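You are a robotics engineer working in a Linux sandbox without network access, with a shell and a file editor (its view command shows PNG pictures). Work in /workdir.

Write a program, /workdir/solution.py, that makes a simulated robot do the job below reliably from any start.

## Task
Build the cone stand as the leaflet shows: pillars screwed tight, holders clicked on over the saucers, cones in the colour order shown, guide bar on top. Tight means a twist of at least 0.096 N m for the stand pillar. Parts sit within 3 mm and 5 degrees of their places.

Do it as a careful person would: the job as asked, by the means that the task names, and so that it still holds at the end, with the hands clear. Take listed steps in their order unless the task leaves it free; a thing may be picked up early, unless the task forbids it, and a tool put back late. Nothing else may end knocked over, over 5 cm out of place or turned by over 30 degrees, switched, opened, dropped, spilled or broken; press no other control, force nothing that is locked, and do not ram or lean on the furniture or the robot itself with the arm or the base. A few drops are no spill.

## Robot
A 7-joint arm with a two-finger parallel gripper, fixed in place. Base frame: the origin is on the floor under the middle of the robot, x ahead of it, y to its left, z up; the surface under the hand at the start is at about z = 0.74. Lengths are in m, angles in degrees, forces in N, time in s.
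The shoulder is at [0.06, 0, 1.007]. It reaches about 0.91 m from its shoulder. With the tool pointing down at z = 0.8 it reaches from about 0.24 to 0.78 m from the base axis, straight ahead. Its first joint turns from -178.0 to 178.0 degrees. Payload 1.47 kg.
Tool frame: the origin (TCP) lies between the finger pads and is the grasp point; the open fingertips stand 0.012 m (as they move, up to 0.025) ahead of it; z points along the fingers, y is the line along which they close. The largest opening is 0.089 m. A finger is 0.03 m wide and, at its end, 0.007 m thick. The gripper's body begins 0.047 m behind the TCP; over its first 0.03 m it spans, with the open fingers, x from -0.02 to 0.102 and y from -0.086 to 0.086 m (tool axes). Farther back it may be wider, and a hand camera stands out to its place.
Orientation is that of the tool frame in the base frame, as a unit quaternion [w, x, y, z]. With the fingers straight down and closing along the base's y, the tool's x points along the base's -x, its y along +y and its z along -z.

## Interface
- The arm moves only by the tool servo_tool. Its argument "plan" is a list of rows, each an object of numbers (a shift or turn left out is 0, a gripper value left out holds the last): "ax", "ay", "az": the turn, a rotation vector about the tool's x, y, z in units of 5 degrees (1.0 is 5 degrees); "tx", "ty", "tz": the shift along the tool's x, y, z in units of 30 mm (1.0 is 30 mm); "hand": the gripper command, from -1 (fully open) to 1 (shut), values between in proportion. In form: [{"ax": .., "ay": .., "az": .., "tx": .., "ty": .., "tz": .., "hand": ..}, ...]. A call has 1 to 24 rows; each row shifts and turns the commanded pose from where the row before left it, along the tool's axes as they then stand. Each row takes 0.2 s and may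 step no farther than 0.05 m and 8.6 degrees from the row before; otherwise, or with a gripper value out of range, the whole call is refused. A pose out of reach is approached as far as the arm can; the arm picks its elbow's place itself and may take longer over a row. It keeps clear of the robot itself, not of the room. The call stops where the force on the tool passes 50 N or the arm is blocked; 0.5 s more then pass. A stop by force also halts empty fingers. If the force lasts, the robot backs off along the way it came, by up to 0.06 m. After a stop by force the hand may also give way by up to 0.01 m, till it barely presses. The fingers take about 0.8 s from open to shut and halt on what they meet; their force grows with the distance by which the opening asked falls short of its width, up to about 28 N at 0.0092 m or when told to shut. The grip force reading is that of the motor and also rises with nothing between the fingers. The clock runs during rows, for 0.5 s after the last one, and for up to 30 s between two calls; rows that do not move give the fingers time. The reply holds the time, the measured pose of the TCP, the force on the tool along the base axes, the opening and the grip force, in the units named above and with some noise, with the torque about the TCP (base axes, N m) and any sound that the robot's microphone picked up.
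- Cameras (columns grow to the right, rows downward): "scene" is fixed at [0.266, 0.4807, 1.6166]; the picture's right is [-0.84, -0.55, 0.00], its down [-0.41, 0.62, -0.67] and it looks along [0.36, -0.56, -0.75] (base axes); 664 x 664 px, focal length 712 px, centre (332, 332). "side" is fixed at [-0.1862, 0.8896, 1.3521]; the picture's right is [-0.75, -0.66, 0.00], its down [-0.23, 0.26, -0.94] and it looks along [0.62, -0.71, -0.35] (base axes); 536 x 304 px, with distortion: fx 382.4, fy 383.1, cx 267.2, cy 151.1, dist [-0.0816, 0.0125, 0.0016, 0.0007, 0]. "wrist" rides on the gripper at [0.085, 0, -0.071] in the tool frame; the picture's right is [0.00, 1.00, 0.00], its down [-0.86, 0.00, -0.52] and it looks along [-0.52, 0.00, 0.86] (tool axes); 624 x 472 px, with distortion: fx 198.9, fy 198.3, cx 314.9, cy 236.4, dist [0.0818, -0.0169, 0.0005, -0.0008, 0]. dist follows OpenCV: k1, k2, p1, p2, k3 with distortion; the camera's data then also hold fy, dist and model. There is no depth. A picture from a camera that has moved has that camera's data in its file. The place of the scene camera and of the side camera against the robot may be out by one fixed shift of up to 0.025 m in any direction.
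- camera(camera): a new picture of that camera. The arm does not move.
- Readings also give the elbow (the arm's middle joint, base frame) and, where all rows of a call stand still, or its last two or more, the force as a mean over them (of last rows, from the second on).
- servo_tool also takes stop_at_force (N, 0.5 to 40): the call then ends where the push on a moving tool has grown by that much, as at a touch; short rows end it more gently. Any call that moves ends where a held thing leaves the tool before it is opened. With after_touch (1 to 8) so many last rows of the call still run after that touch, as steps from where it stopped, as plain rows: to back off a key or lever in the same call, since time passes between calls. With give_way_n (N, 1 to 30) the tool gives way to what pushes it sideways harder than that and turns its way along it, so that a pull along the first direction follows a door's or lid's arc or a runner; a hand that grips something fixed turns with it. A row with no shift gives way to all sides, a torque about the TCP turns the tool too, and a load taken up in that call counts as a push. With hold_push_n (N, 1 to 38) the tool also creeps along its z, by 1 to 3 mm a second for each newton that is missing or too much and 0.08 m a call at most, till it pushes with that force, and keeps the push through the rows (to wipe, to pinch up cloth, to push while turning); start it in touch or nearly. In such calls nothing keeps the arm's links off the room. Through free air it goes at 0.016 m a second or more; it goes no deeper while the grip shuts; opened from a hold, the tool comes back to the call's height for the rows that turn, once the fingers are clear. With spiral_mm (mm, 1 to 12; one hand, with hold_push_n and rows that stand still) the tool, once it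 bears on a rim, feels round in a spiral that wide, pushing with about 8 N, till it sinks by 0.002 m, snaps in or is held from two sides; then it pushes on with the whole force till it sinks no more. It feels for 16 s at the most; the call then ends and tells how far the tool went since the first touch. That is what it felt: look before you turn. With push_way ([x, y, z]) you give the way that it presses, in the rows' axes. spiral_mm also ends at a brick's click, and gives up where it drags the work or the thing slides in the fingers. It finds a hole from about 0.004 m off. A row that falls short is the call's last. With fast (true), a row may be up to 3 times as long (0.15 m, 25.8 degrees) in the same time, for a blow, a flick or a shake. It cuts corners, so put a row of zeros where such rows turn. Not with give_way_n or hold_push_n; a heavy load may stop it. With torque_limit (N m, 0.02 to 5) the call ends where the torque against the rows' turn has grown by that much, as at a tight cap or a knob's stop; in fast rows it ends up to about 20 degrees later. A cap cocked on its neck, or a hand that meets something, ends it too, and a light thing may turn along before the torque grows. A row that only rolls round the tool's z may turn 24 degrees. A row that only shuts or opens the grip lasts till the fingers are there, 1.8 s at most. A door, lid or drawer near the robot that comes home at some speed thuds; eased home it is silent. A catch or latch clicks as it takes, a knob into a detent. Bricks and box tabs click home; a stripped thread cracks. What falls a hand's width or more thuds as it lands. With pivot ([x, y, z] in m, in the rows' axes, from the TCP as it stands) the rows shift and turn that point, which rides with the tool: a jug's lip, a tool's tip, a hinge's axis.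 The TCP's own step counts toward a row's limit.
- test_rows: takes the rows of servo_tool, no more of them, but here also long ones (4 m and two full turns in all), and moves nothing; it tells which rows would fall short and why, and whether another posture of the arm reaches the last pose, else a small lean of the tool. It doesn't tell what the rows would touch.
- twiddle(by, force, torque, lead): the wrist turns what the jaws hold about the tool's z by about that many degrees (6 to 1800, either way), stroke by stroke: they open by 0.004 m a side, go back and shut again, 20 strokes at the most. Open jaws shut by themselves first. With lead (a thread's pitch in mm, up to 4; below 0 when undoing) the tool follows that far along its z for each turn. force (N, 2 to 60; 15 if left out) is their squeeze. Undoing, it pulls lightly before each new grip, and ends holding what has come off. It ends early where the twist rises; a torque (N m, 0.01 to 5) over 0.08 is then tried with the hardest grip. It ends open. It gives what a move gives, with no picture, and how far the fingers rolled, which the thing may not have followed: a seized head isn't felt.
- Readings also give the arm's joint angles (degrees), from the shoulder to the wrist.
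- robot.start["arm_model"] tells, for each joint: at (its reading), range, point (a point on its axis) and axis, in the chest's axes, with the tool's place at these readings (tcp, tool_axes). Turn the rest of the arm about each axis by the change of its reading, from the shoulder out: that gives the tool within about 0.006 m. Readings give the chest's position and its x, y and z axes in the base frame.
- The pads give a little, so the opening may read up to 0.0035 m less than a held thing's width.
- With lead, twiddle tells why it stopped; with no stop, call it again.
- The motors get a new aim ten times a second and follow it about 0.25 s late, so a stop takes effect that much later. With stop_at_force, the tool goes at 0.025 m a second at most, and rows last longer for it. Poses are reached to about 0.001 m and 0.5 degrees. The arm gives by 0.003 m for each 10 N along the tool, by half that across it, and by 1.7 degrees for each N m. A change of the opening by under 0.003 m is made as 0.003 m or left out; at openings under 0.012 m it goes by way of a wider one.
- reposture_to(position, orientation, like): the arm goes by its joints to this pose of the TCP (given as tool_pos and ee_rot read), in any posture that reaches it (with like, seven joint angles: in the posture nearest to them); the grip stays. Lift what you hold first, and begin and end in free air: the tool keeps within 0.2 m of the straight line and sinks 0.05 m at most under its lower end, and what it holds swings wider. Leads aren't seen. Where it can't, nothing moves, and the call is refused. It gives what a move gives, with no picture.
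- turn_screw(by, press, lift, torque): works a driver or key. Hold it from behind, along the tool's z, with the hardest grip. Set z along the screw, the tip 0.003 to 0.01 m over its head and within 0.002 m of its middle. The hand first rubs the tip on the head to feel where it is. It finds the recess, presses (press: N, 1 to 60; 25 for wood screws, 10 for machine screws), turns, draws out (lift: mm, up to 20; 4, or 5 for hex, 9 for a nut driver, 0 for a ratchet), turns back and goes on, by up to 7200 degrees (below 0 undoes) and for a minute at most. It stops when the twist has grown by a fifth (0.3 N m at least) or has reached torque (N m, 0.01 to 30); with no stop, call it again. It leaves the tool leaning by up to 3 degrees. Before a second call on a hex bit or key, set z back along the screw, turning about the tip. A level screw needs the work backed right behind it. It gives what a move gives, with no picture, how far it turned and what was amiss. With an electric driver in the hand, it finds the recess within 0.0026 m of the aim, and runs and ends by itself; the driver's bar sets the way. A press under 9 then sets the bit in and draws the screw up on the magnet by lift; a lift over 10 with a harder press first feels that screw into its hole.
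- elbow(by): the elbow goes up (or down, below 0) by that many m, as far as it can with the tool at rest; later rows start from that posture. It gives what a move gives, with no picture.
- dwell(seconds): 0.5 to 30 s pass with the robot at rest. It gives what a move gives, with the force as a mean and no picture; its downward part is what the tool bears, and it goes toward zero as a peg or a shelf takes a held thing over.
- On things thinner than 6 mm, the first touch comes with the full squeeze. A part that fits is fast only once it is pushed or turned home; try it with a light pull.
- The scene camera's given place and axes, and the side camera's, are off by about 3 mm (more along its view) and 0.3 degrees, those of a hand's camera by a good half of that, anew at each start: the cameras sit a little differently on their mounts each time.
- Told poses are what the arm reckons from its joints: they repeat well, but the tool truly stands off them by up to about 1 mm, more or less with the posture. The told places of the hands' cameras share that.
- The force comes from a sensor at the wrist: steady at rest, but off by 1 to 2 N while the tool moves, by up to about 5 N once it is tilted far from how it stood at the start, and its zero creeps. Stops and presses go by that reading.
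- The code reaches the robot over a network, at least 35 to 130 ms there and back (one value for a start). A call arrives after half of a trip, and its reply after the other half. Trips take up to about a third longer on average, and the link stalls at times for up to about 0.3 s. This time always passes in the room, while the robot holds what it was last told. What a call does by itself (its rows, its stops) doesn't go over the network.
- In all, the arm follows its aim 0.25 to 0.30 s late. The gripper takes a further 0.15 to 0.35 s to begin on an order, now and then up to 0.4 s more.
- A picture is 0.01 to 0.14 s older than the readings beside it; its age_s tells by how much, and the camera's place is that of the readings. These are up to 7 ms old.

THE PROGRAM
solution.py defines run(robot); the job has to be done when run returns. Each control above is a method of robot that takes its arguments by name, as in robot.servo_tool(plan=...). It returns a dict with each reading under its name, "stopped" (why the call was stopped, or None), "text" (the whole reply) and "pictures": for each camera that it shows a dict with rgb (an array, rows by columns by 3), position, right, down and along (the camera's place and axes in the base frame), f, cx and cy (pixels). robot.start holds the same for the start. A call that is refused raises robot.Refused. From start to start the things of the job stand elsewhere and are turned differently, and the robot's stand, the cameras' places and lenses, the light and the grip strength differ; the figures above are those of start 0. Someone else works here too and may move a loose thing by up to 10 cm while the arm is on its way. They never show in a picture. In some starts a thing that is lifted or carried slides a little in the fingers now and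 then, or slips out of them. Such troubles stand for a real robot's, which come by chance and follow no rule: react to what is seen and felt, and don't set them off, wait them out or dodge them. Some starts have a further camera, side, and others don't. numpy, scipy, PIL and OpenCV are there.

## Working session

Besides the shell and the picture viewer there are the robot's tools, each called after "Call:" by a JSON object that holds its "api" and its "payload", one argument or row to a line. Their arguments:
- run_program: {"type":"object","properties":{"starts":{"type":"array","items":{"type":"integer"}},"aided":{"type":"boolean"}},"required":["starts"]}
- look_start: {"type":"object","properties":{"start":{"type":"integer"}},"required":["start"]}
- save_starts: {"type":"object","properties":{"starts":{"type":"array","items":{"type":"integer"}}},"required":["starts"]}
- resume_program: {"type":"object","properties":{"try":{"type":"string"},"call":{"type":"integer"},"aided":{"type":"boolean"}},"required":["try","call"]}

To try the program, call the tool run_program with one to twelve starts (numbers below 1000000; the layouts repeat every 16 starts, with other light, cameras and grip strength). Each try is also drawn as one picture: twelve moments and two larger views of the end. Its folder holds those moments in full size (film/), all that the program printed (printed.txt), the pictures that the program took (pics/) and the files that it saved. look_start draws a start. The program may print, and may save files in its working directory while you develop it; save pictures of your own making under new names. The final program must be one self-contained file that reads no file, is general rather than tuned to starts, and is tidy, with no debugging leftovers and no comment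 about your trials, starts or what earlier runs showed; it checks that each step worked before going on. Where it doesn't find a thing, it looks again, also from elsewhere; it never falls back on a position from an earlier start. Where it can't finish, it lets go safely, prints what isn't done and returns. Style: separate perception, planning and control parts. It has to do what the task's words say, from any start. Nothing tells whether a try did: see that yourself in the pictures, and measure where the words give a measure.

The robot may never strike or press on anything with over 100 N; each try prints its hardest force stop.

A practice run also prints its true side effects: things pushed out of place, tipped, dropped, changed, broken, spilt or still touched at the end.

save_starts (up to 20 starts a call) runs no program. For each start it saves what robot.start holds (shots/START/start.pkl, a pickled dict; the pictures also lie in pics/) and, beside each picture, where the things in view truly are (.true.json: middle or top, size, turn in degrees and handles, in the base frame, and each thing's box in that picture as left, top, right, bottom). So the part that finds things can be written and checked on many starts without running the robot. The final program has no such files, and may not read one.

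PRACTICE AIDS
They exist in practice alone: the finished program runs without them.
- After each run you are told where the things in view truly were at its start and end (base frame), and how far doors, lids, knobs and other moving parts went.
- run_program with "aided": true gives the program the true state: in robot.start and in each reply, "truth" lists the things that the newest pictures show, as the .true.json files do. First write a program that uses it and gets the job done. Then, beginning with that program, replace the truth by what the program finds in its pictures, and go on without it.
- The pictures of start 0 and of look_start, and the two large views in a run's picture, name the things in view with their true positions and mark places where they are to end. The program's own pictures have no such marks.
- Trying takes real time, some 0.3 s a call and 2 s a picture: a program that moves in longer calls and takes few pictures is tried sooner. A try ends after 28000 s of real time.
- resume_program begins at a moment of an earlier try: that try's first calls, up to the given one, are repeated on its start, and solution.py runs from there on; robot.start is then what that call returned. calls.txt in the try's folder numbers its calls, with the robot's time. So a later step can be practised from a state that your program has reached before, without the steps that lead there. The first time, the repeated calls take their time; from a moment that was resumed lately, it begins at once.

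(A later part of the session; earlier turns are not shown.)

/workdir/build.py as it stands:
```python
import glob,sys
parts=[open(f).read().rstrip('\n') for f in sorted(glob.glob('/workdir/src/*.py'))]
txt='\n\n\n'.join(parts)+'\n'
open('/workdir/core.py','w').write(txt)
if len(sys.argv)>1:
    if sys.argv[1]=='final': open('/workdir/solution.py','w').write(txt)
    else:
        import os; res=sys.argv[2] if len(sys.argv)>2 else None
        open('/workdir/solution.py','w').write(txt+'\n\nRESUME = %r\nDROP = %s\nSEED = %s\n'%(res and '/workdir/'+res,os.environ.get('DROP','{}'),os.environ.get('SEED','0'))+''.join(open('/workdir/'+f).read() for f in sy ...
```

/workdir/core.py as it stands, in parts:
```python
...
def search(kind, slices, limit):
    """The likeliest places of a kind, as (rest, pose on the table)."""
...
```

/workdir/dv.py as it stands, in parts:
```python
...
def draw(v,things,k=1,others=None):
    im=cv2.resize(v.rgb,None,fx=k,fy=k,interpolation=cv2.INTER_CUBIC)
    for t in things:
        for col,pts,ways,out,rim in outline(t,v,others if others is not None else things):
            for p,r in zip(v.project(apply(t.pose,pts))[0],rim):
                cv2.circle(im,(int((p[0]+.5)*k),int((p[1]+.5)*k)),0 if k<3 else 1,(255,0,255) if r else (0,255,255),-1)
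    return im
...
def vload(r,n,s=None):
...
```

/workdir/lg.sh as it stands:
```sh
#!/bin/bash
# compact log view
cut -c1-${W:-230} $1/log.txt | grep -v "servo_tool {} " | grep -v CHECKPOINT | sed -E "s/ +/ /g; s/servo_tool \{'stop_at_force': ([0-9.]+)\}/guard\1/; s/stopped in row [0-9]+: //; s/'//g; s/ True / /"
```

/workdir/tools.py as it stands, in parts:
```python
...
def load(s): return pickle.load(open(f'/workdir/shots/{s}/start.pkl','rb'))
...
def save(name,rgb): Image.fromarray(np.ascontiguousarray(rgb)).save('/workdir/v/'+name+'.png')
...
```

```bash
cd /workdir && sed -n 1,400p src/d_perception.py
```

```text
# ======================================================================================
# Perception
# ======================================================================================

# Mean and spread of (greenness, log red/blue, log brightness), each less that of the table.
PALETTE = {
    "table": ((0.0, 0.0, 0.0), (0.018, 0.09, 0.35)),
    "wood": ((-0.037, 0.50, 0.25), (0.022, 0.12, 0.35)),
    "white": ((-0.085, 0.14, 0.65), (0.02, 0.08, 0.22)),
    "grey": ((-0.097, 0.02, 0.0), (0.02, 0.07, 0.25)),
    "black": ((-0.105, 0.09, -0.9), (0.03, 0.11, 0.25)),
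    "cloth": ((-0.11, -0.29, 0.0), (0.025, 0.08, 0.45)),
    "teal": ((0.23, -0.62, -0.3), (0.07, 0.16, 0.4)),
    "red": ((-0.23, 1.15, -0.1), (0.06, 0.22, 0.4)),
    "yellow": ((0.29, 1.3, 0.1), (0.09, 0.22, 0.4))}
CONTRASTS = np.float32([[-1.5, 3.0, -1.5], [1.2, 0.0, -1.2], [1 / 3, 1 / 3, 1 / 3]])
FLAT = (0.0003, 0.1)  # slack of a thing that rests on a level surface
COARSE = (0.006, 0.004, 0.003, 0.002, 0.001, 0.001)  # how far edges are sought, round by round
FINE = (0.002, 0.0015, 0.001, 0.001)
HOLLOW_CONTRAST = 0.25
UNSEEN_PIN = 0.22  # between the shares of a pin's outline that meet edges with and without a pin
CELL = 0.004
GRID_X, GRID_Y = np.arange(0.2, 1.0, CELL), np.arange(-0.72, 0.72, CELL)


def log_colours(rgb):
    red, green, blue = cv2.split(np.log(cv2.GaussianBlur(np.float32(rgb), (0, 0), 0.7) + 4))
    return cv2.merge([green - (red + blue) / 2, red - blue, (red + green + blue) / 3])


def sample(image, pixels):
    """Bilinear values of an image at an array of (column, row) places."""
    shape = pixels.shape[:-1]
    flat = np.float32(pixels).reshape(-1, 2)
    padded = np.zeros((-(-max(len(flat), 1) // 512) * 512, 2), np.float32)
    padded[:len(flat)] = flat
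    values = cv2.remap(image, padded.reshape(-1, 512, 2), None, cv2.INTER_LINEAR,
                       borderMode=cv2.BORDER_REPLICATE)
    return values.reshape(len(padded), -1)[:len(flat)].reshape(shape + image.shape[2:])


class Camera:
    """The wrist camera: its lens, the error of its mount and its colour cast."""

    def __init__(self, picture, tool):
        self.size = picture["rgb"].shape[1::-1]
        self.focal = np.array([picture["f"], picture.get("fy", picture["f"])])
        self.centre = np.array([picture["cx"], picture["cy"]]) - 0.5  # of pixel middles
        self.distortion = np.array(picture.get("dist", np.zeros(5)), float)
        self.mount = inverse(tool) @ self.told_pose(picture)
        self.error = np.eye(4)
        self.table_colour = None
        matrix = np.array([[self.focal[0], 0, self.centre[0]], [0, self.focal[1], self.centre[1]],
                           [0, 0, 1]])
        pixels = np.float64(np.dstack(np.meshgrid(*map(np.arange, self.size))))
        flat = cv2.undistortPoints(pixels.reshape(-1, 1, 2), matrix, self.distortion)
        self.rays = unit(np.dstack([flat.reshape(pixels.shape), np.ones(pixels.shape[:2])]))
        self.masks = {}

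    @staticmethod
    def told_pose(picture):
        return pose(picture["position"], np.transpose([picture[k] for k in ("right", "down", "along")]))

    def project(self, points):
        """Pixels of points in the camera's frame, and whether they fall in the picture."""
        depth = np.maximum(points[..., 2], 1e-4)
        x, y = np.clip(points[..., 0] / depth, -9, 9), np.clip(points[..., 1] / depth, -9, 9)
        k1, k2, p1, p2, k3 = self.distortion
        r2 = x * x + y * y
        radial = 1 + r2 * (k1 + r2 * (k2 + r2 * k3))
        pixels = np.stack([x * radial + 2 * p1 * x * y + p2 * (r2 + 2 * x * x),
                           y * radial + 2 * p2 * x * y + p1 * (r2 + 2 * y * y)], axis=-1)
        pixels = pixels * self.focal + self.centre
        inside = np.all((pixels > 3) & (pixels < np.array(self.size) - 4), axis=-1)
        return pixels, inside & (r2 < 3.5) & (points[..., 2] > 0.02)

    def free_of_hand(self, opening):
        """1 where the hand does not block the picture."""
        key = round(opening / 0.002)
        if key not in self.masks:
            spheres = hand_spheres(key * 0.002)[:-len(CAMERA_BODY)]
            centres = apply(inverse(self.mount @ self.error), spheres[:, :3])
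            ranges = np.linalg.norm(centres, axis=1)
            limits = np.sqrt(1 - np.minimum((spheres[:, 3] + 0.003) / ranges, 1) ** 2)
            free = np.all(self.rays[1::4, 1::4] @ unit(centres).T < limits, axis=-1)
            self.masks[key] = cv2.resize(np.float32(free), self.size)
        return self.masks[key]

    def balance(self, colours, free):
        """The table's colour in this picture; the table is the widest greenish area."""
        pixels = cv2.blur(colours, (5, 5))[::4, ::4][free[::4, ::4] > 0.5]
        if self.table_colour is None:
            counts, *edges = np.histogram2d(*pixels[:, :2].T, (60, 60), ((-0.1, 0.3), (-0.6, 0.6)))
            counts = ndimage.gaussian_filter(counts, 1.5)
            rivals = np.argwhere((counts == ndimage.maximum_filter(counts, 7))
                                 & (counts > 0.25 * counts.max()))
            peak = max(rivals, key=lambda cell: cell[0] - 0.3 * cell[1])
            self.table_colour = np.array([edges[0][peak[0]], edges[1][peak[1]], 0.0])
            chroma_follows = True
        else:
            chroma_follows = False
        table = pixels[np.all(np.abs(pixels - self.table_colour)[:, :2] < (0.025, 0.1), axis=1)]
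        if len(table) > 300:
            first = 0 if chroma_follows else 2
            self.table_colour[first:] = np.median(table, axis=0)[first:]
        return np.float32(self.table_colour)


class View:
    """One wrist picture, with each pixel's likelihood of each colour of the palette."""

    def __init__(self, camera, picture, tcp, opening):
        self.camera, self.rgb, self.opening = camera, picture["rgb"], opening
        self.tool = pose(tcp, camera.told_pose(picture)[:3, :3] @ camera.mount[:3, :3].T)
        self.free = camera.free_of_hand(opening)
        colours = log_colours(self.rgb)
        colours -= camera.balance(colours, self.free)
        self.contrast = cv2.transform(cv2.GaussianBlur(np.float32(self.rgb), (0, 0), 0.6), CONTRASTS)
        smooth = cv2.GaussianBlur(colours, (0, 0), 0.8)
        odds = {}
        for name, (mean, spread) in PALETTE.items():
            misfit = cv2.transform(np.square((smooth - np.float32(mean)) / np.float32(spread)),
                                   np.ones((1, 3), np.float32))
            odds[name] = 1 / np.square(np.square(1 + misfit / 6))
        total = sum(odds.values()) + np.float32(0.002)
        self.likely = {name: value / total for name, value in odds.items()}
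        self.likely["plain"] = 1 - sum(self.likely[name] for name in CONE_COLOURS + ("cloth", "black"))
        self.likely["pale"] = self.likely["white"] + self.likely["grey"]

    @property
    def pose(self):
        return self.tool @ self.camera.mount @ self.camera.error

    def project(self, points):
        """Pixels of points in the base frame, and whether the hand leaves them in sight."""
        pixels, inside = self.camera.project(apply(inverse(self.pose), points))
        return pixels, inside & (sample(self.free, pixels) > 0.5)

    def covered_by(self, things):
        """1 on the pixels that the things cover, and just round them."""
        mask = np.zeros_like(self.free)
        for thing in things:
            margin = 9 if thing.kind.loose and thing.seat is None else 3
            for solid in thing.kind.solids:
                points = np.vstack([solid.corners, solid.edge_points])
                pixels, inside = self.camera.project(apply(inverse(self.pose) @ thing.pose, points))
                if inside.any():
                    hull = cv2.convexHull(np.int32(pixels[inside].round()))
                    cv2.fillConvexPoly(mask, hull, 1.0)
                    cv2.polylines(mask, [hull], True, 1.0, margin)
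        return mask

    def leave_out(self, thing):
        self.free = self.free * (1 - self.covered_by([thing]))

    def evidence(self, cue):
        """Per pixel: above 0 if it shows the cue, below 0 if it shows bare ground instead."""
        if cue == "upright edges":
            return self.between_upright_edges
        ground = sum(self.likely[name] for name in ("table", "wood") if name != cue)
        return self.likely[cue] - 1.5 * ground

    def between_upright_edges(self):
        """Evidence for a shiny post, which has no colour of its own: edges on both sides."""
        rays, project = self.camera.rays, self.camera.project
        pixels = project(rays)[0]
        way = np.float32(unit(project(rays + 0.01 * self.pose[2, :3])[0] - pixels))
        side = way[..., ::-1] * np.float32((1, -1))
        streaks = sum(sample(self.contrast, pixels + k * way) for k in range(-6, 7, 2)) / 7
        across, along = (
            np.linalg.norm(sample(image, pixels + step) - sample(image, pixels - step), axis=-1)
            for image, step in ((streaks, side), (cv2.blur(self.contrast, (3, 3)), way)))
        edges = np.clip((across - 1.5 * along) / (streaks[..., 2] + 8) / 0.05 - 0.4, 0, 1)
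        left, right = (np.max([sample(edges, pixels + sign * k * side) for k in range(0, 15, 2)], axis=0)
                       for sign in (-1, 1))
        return 1.5 * np.minimum(left, right) * (self.likely["plain"] - self.likely["white"]) - 0.3


class Slices:
    """Evidence of several views, merged on level grids over the table."""

    def __init__(self, views):
        self.views, self.maps = views, {}
        self.cells = np.dstack(np.meshgrid(GRID_X, GRID_Y, [0.0], indexing="ij"))

    def at(self, cue, height):
        if (cue, height) not in self.maps:
            lookups = [view.project(self.cells + UP * (TABLE + height)) for view in self.views]
            total = sum(sample(view.evidence(cue), pixels) * seen
                        for view, (pixels, seen) in zip(self.views, lookups))
            count = sum(np.float32(seen) for _, seen in lookups)
            self.maps[cue, height] = total / np.maximum(count, min(2, len(self.views)))
        return self.maps[cue, height]

    def inset(self):
        """How far each cell lies within the table's edge; 0 where the hand cannot get."""
        bare = ndimage.binary_opening(self.at("table", 0.0) > 0.3, iterations=3)
        top = np.zeros(bare.shape, np.uint8)
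        if bare.any():
            cv2.fillConvexPoly(top, cv2.convexHull(np.argwhere(bare)[:, ::-1].astype(np.int32)), 1)
        reached = np.linalg.norm((self.cells - SHOULDER)[..., :2], axis=-1) < 0.85
        return ndimage.distance_transform_edt(np.pad(top, 1))[1:-1, 1:-1] * CELL * reached


@functools.lru_cache(maxsize=None)
def template(name, rest_index, yaw, height):
    """A kind's cross-section as a filter: its mean inside, less half the mean of a band round it."""
    kind = KINDS[name]
    frame = turn("z", yaw) @ kind.rests[rest_index].frame
    reach = int((np.abs(apply(frame, kind.solids[0].corners)[:, :2]).max() + 0.016) / CELL)
    steps = np.arange(-reach, reach + 1) * CELL
    cells = np.dstack(np.meshgrid(steps, steps, [height], indexing="ij"))
    inside = np.uint8(kind.solids[0].gap(apply(inverse(frame), cells)) < 0.0015)
    band = cv2.dilate(inside, cv2.getStructuringElement(cv2.MORPH_ELLIPSE, (7, 7))) - inside
    return np.float32(inside / max(inside.sum(), 1) - 0.5 * band / max(band.sum(), 1))


def search(kind, slices, limit):
    """The likeliest places of a kind, as (rest, pose on the table)."""
    found = []
    for index, rest in enumerate(kind.rests):
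        scores = np.array([
            np.mean([cv2.filter2D(np.maximum(slices.at(rest.cue or kind.colour, height), -0.5), -1,
                                  template(kind.name, index, yaw, height),
                                  borderType=cv2.BORDER_CONSTANT) for height in rest.slices], axis=0)
            for yaw in rest.yaws])
        best = scores.max(axis=0)
        peaks = np.argwhere((best == ndimage.maximum_filter(best, 9)) & (best > 0.2))
        for i, j in sorted(peaks, key=lambda cell: -best[tuple(cell)])[:limit]:
            place = shift(GRID_X[i], GRID_Y[j], TABLE) @ turn("z", rest.yaws[scores[:, i, j].argmax()])
            found.append((rest, place))
    return found


def room_under(points, things):
    """For each set of points, the least gap to the table and to the things."""
    gaps = [thing.gap(points) for thing in things
            if np.linalg.norm(points - thing.middle, axis=-1).min() < thing.kind.radius + 0.02]
    return np.min(gaps + [points[..., 2] - TABLE], axis=0).min(axis=-1)


def tumble(kind, place, evidence, known):
    """The resting pose near a place in which a part's body best fills the evidence, at any tilt."""
    body, random = kind.solids[0], np.random.default_rng(0)
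    some = random.permutation(len(body.edge_points))[:40]
    rim, outward = body.edge_points[some] - kind.middle, unit(sum(body.edge_faces))[some]
    probes = np.vstack([rim - 0.003 * outward, rim + 0.006 * outward])
    weights, sizes = np.repeat([1.0, -0.6], len(rim)), np.ptp(body.corners, axis=0)
    levers = np.maximum(np.roll(sizes, 1), np.roll(sizes, 2))
    turns = Rotation.random(1000, random).as_matrix()
    places = place + 0.005 * random.normal(size=(len(turns), 3))
    for spread in np.geomspace(1.0, 0.1, 10):
        points = places[:, None] + probes @ turns.transpose(0, 2, 1)
        gaps = room_under(points[:, :len(rim)], known) - 0.003
        costs = np.maximum(-1500 * gaps, 200 * gaps) - evidence(points) @ weights
        best = np.repeat(np.argsort(costs)[:20], 15)
        steps, swings = spread * random.normal(size=(2, len(best), 3))
        steps[::15] = swings[::15] = 0
        places = places[best] + np.einsum("nij,nj->ni", turns[best], steps * (0.004 + sizes / 8))
        turns = turns[best] @ Rotation.from_rotvec(swings * 0.015 / levers).as_matrix()
    return Thing(kind, pose(places[0], turns[0]) @ pose(-kind.middle), slack=(0.002, 6.0))


def search_fallen(kind, slices, known, limit):
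    """The likeliest ways in which a part lies that may have come to rest on other things."""
    views, cue = slices.views, kind.rests[-1].cue or kind.colour
    alike = ("white", "grey", "plain") if cue == "pale" else (cue,)
    rivals = [thing for thing in known if thing.kind.colour in alike or thing.kind.name == "leaflet"]
    images = [view.evidence(cue).clip(-0.5) * (1 - view.covered_by(rivals)) for view in views]

    def evidence(points):
        looks = [view.project(points) for view in views]
        total = sum(sample(image, pixels) * seen for image, (pixels, seen) in zip(images, looks))
        return total / np.maximum(sum(np.float32(seen) for _, seen in looks), 2)

    heights = TABLE + np.array([0.008, 0.02, 0.035, 0.055, 0.08, 0.12])
    cells = np.stack(np.meshgrid(GRID_X[::2], GRID_Y[::2], heights, indexing="ij"), axis=-1)
    volume = evidence(cells).clip(0) * (room_under(cells[..., None, :], known) < 0.04)
    volume *= slices.inset()[::2, ::2, None] > heights - TABLE + 0.02  # the room is seen past the edge
    blobs = ndimage.gaussian_filter(volume, (1, 1, 0)) - ndimage.gaussian_filter(volume, (5, 5, 0))
    peaks = np.argwhere((blobs == ndimage.maximum_filter(blobs, (7, 7, 11))) & (blobs > 0.15))
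    parts = [tumble(kind, cells[peak], evidence, known)
             for peak in sorted(map(tuple, peaks), key=lambda cell: -blobs[cell])[:limit]]
    return [end for part in parts for end in (part, turned_over(part))
            if part.middle[0] > GRID_X[0] + 0.02 and (kind.colour != "black" or end.tilt <= 90)]


def edge_field(view, known):
    """Per pixel, how the edges run that are not those of known things, at twice their angle."""
    shade = cv2.blur(view.contrast[..., 2], (5, 5))[..., None] + 8
    x, y = (cv2.Sobel(view.contrast, -1, *order, scale=1 / 8) / shade for order in ((1, 0), (0, 1)))
    xx, yy, xy = (np.sum(product, axis=-1) for product in (x * x, y * y, x * y))
    new = view.free * (1 - view.covered_by([thing for thing in known if thing.kind.loose]))
    for thing in (thing for thing in known if not thing.kind.loose):
        for _, points, ways, _, _ in outline(thing, view, known):
            ends = apply(thing.pose, points[:, None] + ways[:, None] * np.array([[-0.004], [0.004]]))
            cv2.polylines(new, np.int32(view.project(ends)[0].round()), False, 0.0, 4)
    weight = new / (xx + yy + 0.025 ** 2)
    return cv2.GaussianBlur(np.dstack([yy - xx, -2 * xy]) * weight[..., None], (0, 0), 1.2)


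def rod_scores(rods, fields):
    """For rods of (one end, other end): how well the views show an edge along both of their sides."""
    points = np.linspace(rods[:, 0], rods[:, 1], 12, axis=1)
    total = count = 0.0
    for view, field in fields.items():
        pixels, seen = view.project(points)
        x, y = np.moveaxis(unit(np.gradient(pixels, axis=1)), -1, 0)
        ranges = np.linalg.norm(points - view.pose[:3, 3], axis=-1, keepdims=True)
        side = np.dstack([-y, x]) * view.camera.focal * 0.009 / ranges
        way = np.dstack([x * x - y * y, 2 * x * y]) * seen[..., None]
        edges = [np.sum(sample(field, pixels + sign * side) * way, axis=(1, 2)) for sign in (-1, 1)]
        total, count = total + np.minimum(*edges), count + seen.sum(axis=1)
    return total / np.maximum(count, 24)


def rods_on(ground, heading):
    """The ways in which a pillar with a heading lies on the base, or leans on the leaflet."""
    def grid(xs, ys, z):
        return np.dstack(np.meshgrid(np.arange(*xs), np.arange(*ys), [z])).reshape(-1, 3)

    way = apply(turn("z", heading), (1, 0, 0))
    if ground.kind.plate:
        middles = grid((-0.15, 0.15, 0.008), (-0.055, 0.055, 0.004), BASE_TOP + 0.0085)
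        ends = [middles + sign * way * PILLAR_SHOULDER / 2 for sign in (-1, 1)]
    else:
        tops = apply(LEAFLET_FACE, grid((-0.21, 0.21, 0.006), (0.01, 0.17, 0.012), 0.008))
        rises = tops[:, 2:] - 0.018
        ends = [tops - rises * UP - way * np.sqrt(PILLAR_SHOULDER ** 2 - rises ** 2), tops]
    return apply(ground.pose, np.stack(ends, axis=1))


def along(middle, axis):
    """A frame at a point, with its z along an axis and its y level."""
    return pose(middle) @ turn("z", bearing(axis)) @ turn("y", angle_between(axis, UP))


def combed(pillar, views, known):
    """The best fit from many starts round a pillar, whose shadow looks much like it."""
    random, (height, tilt) = np.random.default_rng(0), pillar.slack
    spreads = np.array([1.5 * height, 0.022, 0.03, 0.08, np.radians(1.5 * tilt), 0])
    for share, count in ((1.0, 40), (0.6, 20), (0.3, 20)):
        frame = along(pillar.middle, pillar.pose[:3, 2])
        steps = share * spreads * random.uniform(-1, 1, (count, 6))
        copies = [Thing(pillar.kind, nudged(frame, step) @ turn("z", spin) @ pose(-pillar.kind.middle),
                        slack=pillar.slack)
                  for step, spin in zip(steps, itertools.cycle((30, 10, 30, 50, 30)))]
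        for copy in copies:
            fit({copy: resting_stiffness(copy)}, views, known, COARSE[1:5])
        pillar = max(copies + [pillar], key=lambda copy: copy.match + copy.support)
    return pillar


def search_on_white(kind, views, known):
    """Pillars on ground of their own colour, where only their edges show them."""
    fields, found = {view: edge_field(view, known) for view in views}, []
    for ground in (thing for thing in known if thing.kind.colour == "white"):
        batches = [rods_on(ground, heading) for heading in range(0, 180, 3)]
        rods, scores = np.vstack(batches), np.hstack([rod_scores(batch, fields) for batch in batches])
        for _ in range(4):
            rod = rods[scores.argmax()]
            pillar = Thing(kind, along(rod.mean(axis=0), rod[1] - rod[0]) @ pose(-kind.middle),
                           slack=FLAT if ground.kind.plate else (0.004, 6.0))
            if scores.max() > 0.24 and (near := best_views(pillar, views)):
                found.append(combed(pillar, near, known))
            scores[np.linalg.norm((rods - rod).mean(axis=1), axis=1) < 0.02] = -1
    return [pillar for pillar in found if pillar.support > 0.25 and pillar.middle[2] > TABLE + 0.005]


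def outline(thing, view, others, with_rings=True):
    """The visible edge points of a thing, in pieces of (colour, points, ways, outward, on rim)."""
    eye = apply(inverse(thing.pose), view.pose[:3, 3])
    sight = unit(thing.middle - view.pose[:3, 3])
    nearby = [other for other in others if other is not thing and np.linalg.norm(
        np.cross(other.middle - thing.middle, sight)) < other.kind.radius + thing.kind.radius]
    blockers = [(inverse(other.pose) @ thing.pose, solid)
                for other in nearby for solid in other.kind.solids]

    def unhidden(points, keep, blockers):
        keep = np.flatnonzero(keep)
        keep = keep[view.project(apply(thing.pose, points[keep]))[1]]
        for frame, blocker in blockers:
            starts = apply(frame, points[keep] + 0.004 * unit(eye - points[keep]))
            keep = keep[~blocker.hides(starts, apply(frame, eye), 0.001)]
        return keep

    pieces = []
    for solid in thing.kind.solids:
        if solid.colour is not None:
            points, faces = solid.edge_points, solid.edge_faces
            first, second = (np.sum(normals * unit(eye - points), axis=1) for normals in faces)
            rim = (first > 0) != (second > 0)
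            own = [(np.eye(4), other) for other in thing.kind.solids if other is not solid]
            crease = solid.edge_sharp & (first > 0.1) & (second > 0.1)
            keep = unhidden(points, rim | crease, blockers + own)
            pieces.append((solid.colour, points[keep], solid.edge_ways[keep],
                           (faces[0] + faces[1])[keep], rim[keep]))
    for ring in thing.kind.rings if with_rings else ():
        towards = eye - ring.points
```

```bash
cd /workdir && sed -n 400,560p src/d_perception.py; tail -12 dv.py
```

```text
        towards = eye - ring.points
        plain_to_see = (unit(towards)[:, 2] > 0.35) & (np.linalg.norm(towards, axis=1) < 0.27)
        keep = unhidden(ring.points, plain_to_see, blockers)
        pieces.append(("plain", ring.points[keep], ring.ways[keep], ring.outward[keep], keep < 0))
    return [piece for piece in pieces if len(piece[1])]


def measure_edges(thing, view, pieces, reach):
    """Seeks each outline point's edge across the outline, about as far off as reach.

    Returns rows of: the miss in pixels, its weight, whether it is a rim point, and its
    derivatives by a small move of the thing (6) and of the camera (6).
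    """
    frame = inverse(view.pose) @ thing.pose
    project, rows = view.camera.project, []
    for colour, points, ways, outward, rim in pieces:
        seen = apply(frame, points)
        pixels = project(seen)[0]
        slopes = np.stack([(project(seen + 1e-5 * axis)[0] - pixels) / 1e-5 for axis in np.eye(3)], -1)
        across = unit(np.einsum("nij,nj->ni", slopes, ways @ frame[:3, :3].T))[:, ::-1] * (1, -1)
        gain = np.einsum("ni,nij->nj", across, slopes)
        sign = np.where(np.sum(gain * (outward @ frame[:3, :3].T), axis=1) < 0, -1, 1)[:, None]
        across, gain = across * sign, gain * sign
        spread = np.clip(reach * np.linalg.norm(gain, axis=1), 1.2, 14)[:, None]
        span = int(2 * spread.max()) + 4
        steps = np.arange(-span, span + 0.1, 0.5)
        line = pixels[:, None] + steps[:, None] * across[:, None]
        sideways = across[:, None, ::-1] * (1, -1)
        profile = sum(sample(view.contrast, line + k * sideways) for k in (-1.5, 0, 1.5)) / 3
        strength = np.linalg.norm(profile[:, 5:-3] - profile[:, 3:-5], axis=-1)
        strength /= profile[..., 2].mean(axis=1, keepdims=True) + 8
        steps, trust = steps[4:-4], np.ones_like(strength)
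        own = sample(view.likely[colour], line)
        inner = np.maximum(own, np.roll(own, 4, axis=1)) if colour in CONE_COLOURS else own
        border = inner[:, :-8] - (0 if colour == "plain" else own[:, 8:])
        if colour == "grey":  # its shaded faces look black
            own = own + sample(view.likely["black"], line)
            border = np.maximum(border, own[:, :-8] - own[:, 8:])
        if colour == "black":  # it mirrors the colours round it, but stays darker than they are
            border = np.maximum(border, np.log((profile[:, 8:, 2] + 8) / (profile[:, :-8, 2] + 8)) - 0.2)
        trust[rim] = 0.15 + 0.85 * np.clip(border, 0, 1)[rim]
        peak = np.pad((strength[:, 1:-1] >= strength[:, :-2]) & (strength[:, 1:-1] > strength[:, 2:]),
                      ((0, 0), (1, 1)))
        merit = peak * trust * strength / (strength + 0.08) * (sample(view.free, line)[:, 4:-4] > 0.3)
        best = np.clip((merit * np.exp(-0.5 * (steps / spread) ** 2)).argmax(axis=1), 1, len(steps) - 2)
        each = np.arange(len(best))
        before, top, after = (strength[each, best + k] for k in (-1, 0, 1))
        miss = steps[best] + np.clip(0.25 * (after - before) / (2 * top - before - after + 1e-9), -1, 1)
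        own_gain = gain @ frame[:3, :3]
        weight = merit[each, best] / (1 + (miss / spread[:, 0] / 0.6) ** 2) * np.where(rim, 1, 0.5)
        underside = unit(outward) @ thing.pose[2, :3] < -0.6  # blurred by its own shadow
        rows.append(np.column_stack([
            miss, weight * np.where(underside, 0.4, 1), rim * np.where(underside, 0.4, 1),
            own_gain, np.cross(points - thing.kind.middle, own_gain), -gain, -np.cross(seen, gain)]))
    return np.vstack(rows) if rows else np.zeros((0, 15))


def stiffness(frame, places, angles, axes=np.eye(4)):
    """A prior on a pose, in its own axes, from its spreads along and about the given axes."""
    spreads = np.r_[places, np.radians(angles)]
    change = np.kron(np.eye(2), axes[:3, :3].T @ frame[:3, :3])
    return change.T @ np.diag(spreads ** -2) @ change


def resting_stiffness(thing, place=0.008, yaw=20.0):
    height, tilt = thing.slack
    return stiffness(thing.pose, (place, place, height), (tilt, tilt, yaw))


def by_sides(facing):
    """How far each of some directions in a plane belongs to each of eight sides."""
    return np.maximum(facing @ np.transpose(lathe((1, 0), sides=8))[:2], 0) ** 4


def confirmed_share(rows, frame):
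    """The share of a rim that meets edges, on the side where that is least."""
    rows = rows[rows[:, 2] > 0]
    overall = rows[:, 1].sum() / (rows[:, 2].sum() + 10)
    sides = by_sides(unit(rows[:, 3:6] @ frame[:2, :3].T))
    weakest = ((rows[:, 1] @ sides + 3 * overall) / (rows[:, 2] @ sides + 3)).min()
    return np.sqrt(overall * weakest)


def normal_equations(rows):
    """Least squares for one view's rows, allowing that blur swells or shrinks the whole rim."""
    weights = rows[:, 1] / (1 + len(rows) / 60)
    columns = np.c_[rows[:, 3:], rows[:, 0], rows[:, 2] > 0]
    sums = columns.T @ (columns * weights[:, None])
    sums -= np.outer(sums[-1], sums[-1]) / (sums[-1, -1] + 1.5)
    return sums[:12, :12], sums[:12, 12]


def fit(priors, views, others, reaches=COARSE, calibrate=False):
    """Moves things so that their outlines meet the edges in the views.

    priors maps each thing to the stiffness with which it is tied to its present pose.
    With calibrate, the error of the camera's mount is fitted along with them.
    """
    things, camera = list(priors), views[0].camera
    size = 6 * len(things) + 6
    moved = np.zeros(size)
    moved[-6:] = *camera.error[:3, 3], *rotation_between(np.eye(4), camera.error)
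    ties = np.zeros((size, size))
    for k, thing in enumerate(things):
        ties[6 * k:6 * k + 6, 6 * k:6 * k + 6] = priors[thing]
    ties[-6:, -6:] = stiffness(np.eye(4), [0.003] * 3, [0.2] * 3)
    free = slice(0, size if calibrate else size - 6)
    for step_count, reach in enumerate(reaches):
        if step_count % 2 == 0:
            outlines = {thing: [outline(thing, view, others, reach <= 0.003) for view in views]
                        for thing in things}
        normal, pull = ties.copy(), -ties @ moved
        for k, thing in enumerate(things):
            per_view = [measure_edges(thing, view, pieces, reach)
                        for view, pieces in zip(views, outlines[thing])]
            index = np.r_[6 * k:6 * k + 6, size - 6:size]
            for rows in per_view:
                more_normal, more_pull = normal_equations(rows)
                normal[np.ix_(index, index)] += more_normal
                pull[index] += more_pull
            rows = np.vstack(per_view)
            thing.match = confirmed_share(rows, thing.pose)
            thing.support = rows[:, 1].sum() / (len(rows) + 10)
        step = np.zeros(size)
        step[free] = np.linalg.solve(normal[free, free], pull[free])
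        moved += step
        for k, thing in enumerate(things):
            middle = pose(thing.kind.middle)
            thing.pose = nudged(thing.pose @ middle, step[6 * k:6 * k + 6]) @ inverse(middle)
        camera.error = nudged(camera.error, step[-6:])


def best_fit(thing, trials, views, others, is_possible=lambda copy: True):
    """Fits copies of a thing from trials of (pose, prior, reaches); the first is favoured."""
    others = [other for other in others if other is not thing]
    copies = [Thing(thing.kind, frame, slack=thing.slack) for frame, _, _ in trials]
    for copy, (_, prior, reaches) in zip(copies, trials):
        fit({copy: prior}, views, others, reaches)
    return max(copies, key=lambda copy: copy.support * (1.2 if copy is copies[0] else is_possible(copy)))


def in_sight(thing, view):
    return view.project(apply(thing.pose, thing.kind.solids[0].edge_points))[1].mean()


def bare_rim(thing, view, others):
    """How much of a thing's rim has bare ground just inside it: overall, and on the worst side."""
    pieces = [piece for piece in outline(thing, view, others, False) if piece[0] == thing.kind.colour]
    if not pieces or thing.kind.colour == "plain":
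        return 0.0, 0.0
    _, points, _, outward, rim = pieces[0]
    inner, outer = (view.project(apply(thing.pose, points + depth * unit(outward)))[0]
                    for depth in (-0.005, 0.008))
    bare = sample(view.likely["table"] + view.likely["wood"], inner)
    if thing.kind.colour == "white":  # white outside of the rim is as wrong
        bare = np.maximum(bare, sample(view.likely["white"], outer))
    sides = by_sides(unit(outer - inner)) * rim[:, None]
    return bare @ rim / (rim.sum() + 3), (bare @ sides / (sides.sum(axis=0) + 2)).max()


def is_shown(thing, view, others):
    fit({t:stiffness(t.pose,[.0003]*3,(.05,.05,.3)) for t in use},vs,th,calibrate=True)
    return vs,th
def rundir(r,s=None): return sorted(glob.glob(f'/workdir/runs/{r:03d}_start{"*" if s is None else s}'))[0]
def vload(r,n,s=None):
    d=pickle.load(open(f'{rundir(r,s)}/v{n:03d}.pkl','rb')); cam=Camera(d['pic'],d['tool']); cam.mount,cam.error,cam.table_colour=d['mount'],d['error'],d['table']
    v=View(cam,d['pic'],d['tcp'],d['opening']); sc=Scene()
    for k,P,sl,se,h in d['things']:
        t=Thing(KINDS[k],P,slack=sl,seat=se); sc.things.append(t)
        if h: sc.held=t; sc.in_tool=sc.as_grasped=d['in_tool']; t.pose=v.tool@sc.in_tool
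    cs=sorted(glob.glob(f'{rundir(r,s)}/c0*.pkl'))
    if cs: c=pickle.load(open(cs[0],'rb')); sc.bare_table,sc.cloth_height=c['bare'],c['cloth']
    return v,sc,d
```

```bash
cd /workdir && cat > e60.py <<'EOF'
from dv import *
import glob,re
cases=[]
for d in sorted(glob.glob('runs/0[34][0-9]_start*')):
    if not os.path.exists(d+'/log.txt'): continue
    r=int(d[5:8]); s=int(d.split('start')[1]); lean=0; pick=None
    for l in open(d+'/log.txt'):
        m=re.search(r'PICK (\S+) .* (rest|mount) cost .* lean (\d+) w (\S+)',l)
        if m: pick=(m[1],m[2],int(m[3]),m[4]); first=True
        m=re.search(r'v(\d+) held s(\S+) pillar m(\S+) err \[(.*?)\] tilt (\d+)/(\d+)',l)
        if m and pick and os.path.exists(f'{d}/v{int(m[1]):03d}.pkl'):
            e=np.array([float(x) for x in m[4].split()])
            cases.append((r,s,int(m[1]),pick,float(m[2]),e,int(m[5]),int(m[6]),first)); first=False
pickle.dump(cases,open('v/hcases.pkl','wb'))
for w in('0.017','0.018'):
    c=[x for x in cases if x[3][3]==w]; e=np.array([np.linalg.norm(x[5]) for x in c]); t=np.array([abs(x[6]-x[7]) for x in c])
    print(w,len(c),'err>2',(e>2).sum(),'err>4',(e>4).sum(),'tilt>2',(t>2).sum(),'tilt>5',(t>5).sum())
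d=pickle.load(open('runs/042_start74/v033.pkl','rb')); print([t for t in d['truth'] if 'stand pillar' in t['name']])
EOF
python e60.py; W=150 ./lg.sh runs/042_start74 | grep -v "lowered\|guard" | sed -n 20,80p
```

```text
 58 159.2 v22 held s0.31 pillar m0.38 err [-1.2 -0.3 0.2] tilt 0/0 <- [-1.3 -0.3 0.2] tilt 0/0
 59 159.2 DROPPED pillar [0.5663, -0.0292, 0.9396]
 60 164.1 TROUBLE a move was stopped: test drop
 75 190.6 STOCK v23-28 missing [] base 0.49
 75 190.6 pillar m0.52 err [-1.9 -0.8 0.2] tilt 96/96 [0.336 0.077 0.756]
 75 190.6 pillar m0.34 err [-0.4 -0.6 0.3] tilt 81/81 [0.636 0.031 0.762]
 75 190.6 PICK pillar [0.636 0.031 0.762] mount cost 1.3 lean 31 w 0.018
 78 213.9 v29 refine pillar m0.40 err [-0.4 0. 0.4] tilt 81/81
 80 215.8 v30 refine pillar m0.22 err [3.3 1.3 0.3] tilt 82/81
 80 215.8 ends False 0.09
 87 226.2 v31 held s0.13 pillar m0.15 err [-0.2 3.1 -3.8] tilt 93/81 <- [ 0.6 0.6 -0.5] tilt 82/81
 91 239.2 v32 held s0.13 pillar m0.18 err [ 1.5 -3.9 3.7] tilt 0/12 <- [ 1.6 -3.8 3.7] tilt 0/12
 91 239.2 v32 track False base m0.49 err [-0.5 -0.6 -0. ] tilt 0/0 yaw 0.1
 91 239.2 TROUBLE the base is not where it was
 95 252.2 v33 held s0.18 pillar m0.23 err [-2.6 2.7 -3.1] tilt 86/74 <- [-2.6 2.6 -3.1] tilt 86/74
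 97 255.2 v34 held s0.18 pillar m0.23 err [-3.8 1.2 -2.9] tilt 86/74 <- [-3.7 1.1 -2.9] tilt 86/74
 99 258.1 v35 held s0.20 pillar m0.23 err [-3.7 -0.3 -3.3] tilt 86/75 <- [-3.7 -0.3 -3.3] tilt 86/75
 99 258.1 STOCK v33-35 missing [] base 0.49
 99 258.1 pillar m0.42 err [-7.8 -2.4 -0.1] tilt 95/96 [0.33 0.076 0.756]
 102 276.9 v36 held s0.13 pillar m0.18 err [ 0.7 -3.2 2.9] tilt 0/12 <- [ 0.7 -3.2 2.9] tilt 0/12
 102 276.9 v36 track base m0.14 err [-0.8 1.6 -0.1] tilt 0/0 yaw 0.1
 105 280.7 v37 held s0.13 pillar m0.18 err [ 1.1 -3.3 2.8] tilt 0/12 <- [ 1.1 -3.3 2.8] tilt 0/12
 105 280.7 v37 track base m0.12 err [-0.6 1.7 -0.2] tilt 0/0 yaw 0.1
 182 364.9 TROUBLE the pillar did not go on
 185 371.3 v38 held s0.17 pillar m0.23 err [ 4.3 -3.3 2.5] tilt 1/15 <- [ 4.3 -3.2 3.1] tilt 0/15
 190 376.6 v39 held s0.15 pillar m0.20 err [ 4.4 -3.5 3.2] tilt 0/15 <- [ 4.4 -3.4 3.2] tilt 0/15
 207 411.8 STOCK v40-45 missing [] base 0.12
 207 411.8 pillar m0.38 err [-3.9 -1.9 -0.3] tilt 96/96 [0.334 0.076 0.756]
 207 411.8 pillar m0.34 err [-0.8 0. 0.8] tilt 90/90 [0.261 0.371 0.749]
 207 411.8 PICK pillar [0.261 0.371 0.749] mount cost 1.7 lean 40 w 0.018
 209 435.0 reposture_to {} [0.4403, -0.1777, 1.0598] F [0.2, 0.0, 0.0] w 0.0377 J2 -12 J3 0 J7 0 
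 213 445.5 v46 refine pillar m0.39 err [-0.5 0.6 0.8] tilt 90/90
 215 447.4 v47 refine pillar m0.22 err [-7. 0.8 0.8] tilt 90/90
 215 447.4 ends False -0.01
 220 456.3 v48 held s0.25 pillar m0.29 err [-1.8 0.5 0.7] tilt 90/90 <- [-5.7 3.5 0.3] tilt 90/90
 223 466.2 v49 held s0.29 pillar m0.29 err [1. 1.5 1. ] tilt 16/0 <- [-0.8 -0.4 1.2] tilt 0/0
 223 466.2 v49 track base m0.51 err [-1. -0.9 -0.1] tilt 0/0 yaw -0.0
 225 469.0 v50 held s0.30 pillar m0.30 err [1. 2.1 0.6] tilt 0/16 <- [1. 2.2 0.6] tilt 0/16
 225 469.0 v50 track base m0.48 err [-1.2 -0.7 -0.2] tilt 0/0 yaw -0.0
 301 547.9 TROUBLE the pillar did not go on
 304 553.3 v51 held s0.22 pillar m0.21 err [-3.2 -2.4 0.9] tilt 13/21 <- [3. 1.8 0.3] tilt 0/21
 304 553.3 v51 track base m0.50 err [-1.4 -0.6 -0.2] tilt 0/0 yaw 0.0
 306 556.0 v52 held s0.21 pillar m0.21 err [ 7.1 6.8 -10.6] tilt 1/9 <- [-1.7 -3.1 0.1] tilt 0/9
 306 556.0 v52 track base m0.42 err [-1.2 -0.6 -0.2] tilt 0/0 yaw 0.0
 391 639.8 TROUBLE the pillar did not go on
 394 647.8 v53 held s0.31 pillar m0.28 err [16.4 -0.4 -2.4] tilt 16/10 <- [ 9.4 -0.4 -11. ] tilt 0/10
 396 650.1 v54 held s0.28 pillar m0.28 err [15.2 -0.3 -6.8] tilt 0/26 <- [15.2 -0.3 -6.9] tilt 0/26
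 412 676.9 STOCK v55-60 missing [] base 0.42
 412 676.9 pillar m0.43 err [-1. 0.3 -0.5] tilt 95/96 [0.337 0.078 0.756]
 412 676.9 pillar m0.45 err [-0.7 -0.5 0.2] tilt 81/81 [ 0.417 -0.294 0.763]
 412 676.9 PICK pillar [ 0.417 -0.294 0.763] mount cost 1.0 lean 31 w 0.018
 415 697.3 v61 refine pillar m0.20 err [ 0.2 -0.7 0.3] tilt 81/81
 417 699.2 v62 refine pillar m0.15 err [-0.3 3.4 0.3] tilt 80/81
 417 699.2 ends False 0.07
 424 709.8 v63 held s0.19 pillar m0.19 err [-3.4 0.7 2.6] tilt 80/81 <- [ 0.3 -0. 0.8] tilt 81/81
 427 717.1 v64 held s0.17 pillar m0.17 err [-2.5 -2.7 -3.7] tilt 0/2 <- [-2.4 -2.7 -3.6] tilt 0/2
 427 717.1 v64 track base m0.48 err [-0.8 -0.8 -0.1] tilt 0/0 yaw -0.0
 429 720.1 v65 held s0.18 pillar m0.20 err [ 2.3 3.1 -8.9] tilt 0/2 <- [-2.5 -2.5 -3.6] tilt 0/2
 429 720.1 v65 track base m0.46 err [-0.9 -0.8 -0.2] tilt 0/0 yaw -0.0
 467 764.5 v66 track base m0.42 err [ 0. -0.4 -0.2] tilt 0/0 yaw 0.1
 472 793.0 twiddle {by: 1800, force: 15, torque: 0.13, lead: 1.25} [0.4452, 0.0923, 0.9009] F [-0.1, 0.1, -0.1] w 0.0 J2 -13 J3 49 J7 10Traceback (most recent call last):
  File "/workdir/e60.py", line 5, in <module>
    if not os.path.exists(d+'/log.txt'): continue
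           ^^
NameError: name 'os' is not defined. Did you mean: 'ds'? Or did you forget to import 'os'?
```

```bash
cd /workdir && sed -i 's/^import glob,re/import glob,re,os/' e60.py && python e60.py && cat > e61.py <<'EOF'
from dv import *
import sys
ims=[]
for r,s,n in [(42,74,30),(42,74,31),(42,74,32),(42,74,49),(42,74,51),(42,74,64)]:
    v,sc,d=vload(r,n,s); ims.append(draw(v,[sc.held] if sc.held else [],1,sc.things))
im=np.vstack([np.hstack(ims[:3]),np.hstack(ims[3:])]); Image.fromarray(im).save('v/a.png')
EOF
python e61.py
```

```text
0.017 163 err>2 25 err>4 20 tilt>2 7 tilt>5 3
0.018 128 err>2 89 err>4 57 tilt>2 66 tilt>5 45
[{'name': 'stand pillar', 'centre': [0.338, 0.078, 0.756], 'size': [0.017, 0.02, 0.18], 'yaw': -65.0, 'tilt': 96, 'foot_top_z': [0.734, 0.777]}, {'name': 'stand pillar', 'centre': [0.368, -0.215, 1.005], 'size': [0.017, 0.02, 0.18], 'yaw': -52.0, 'tilt': 74, 'foot_top_z': [0.972, 1.038]}]
```

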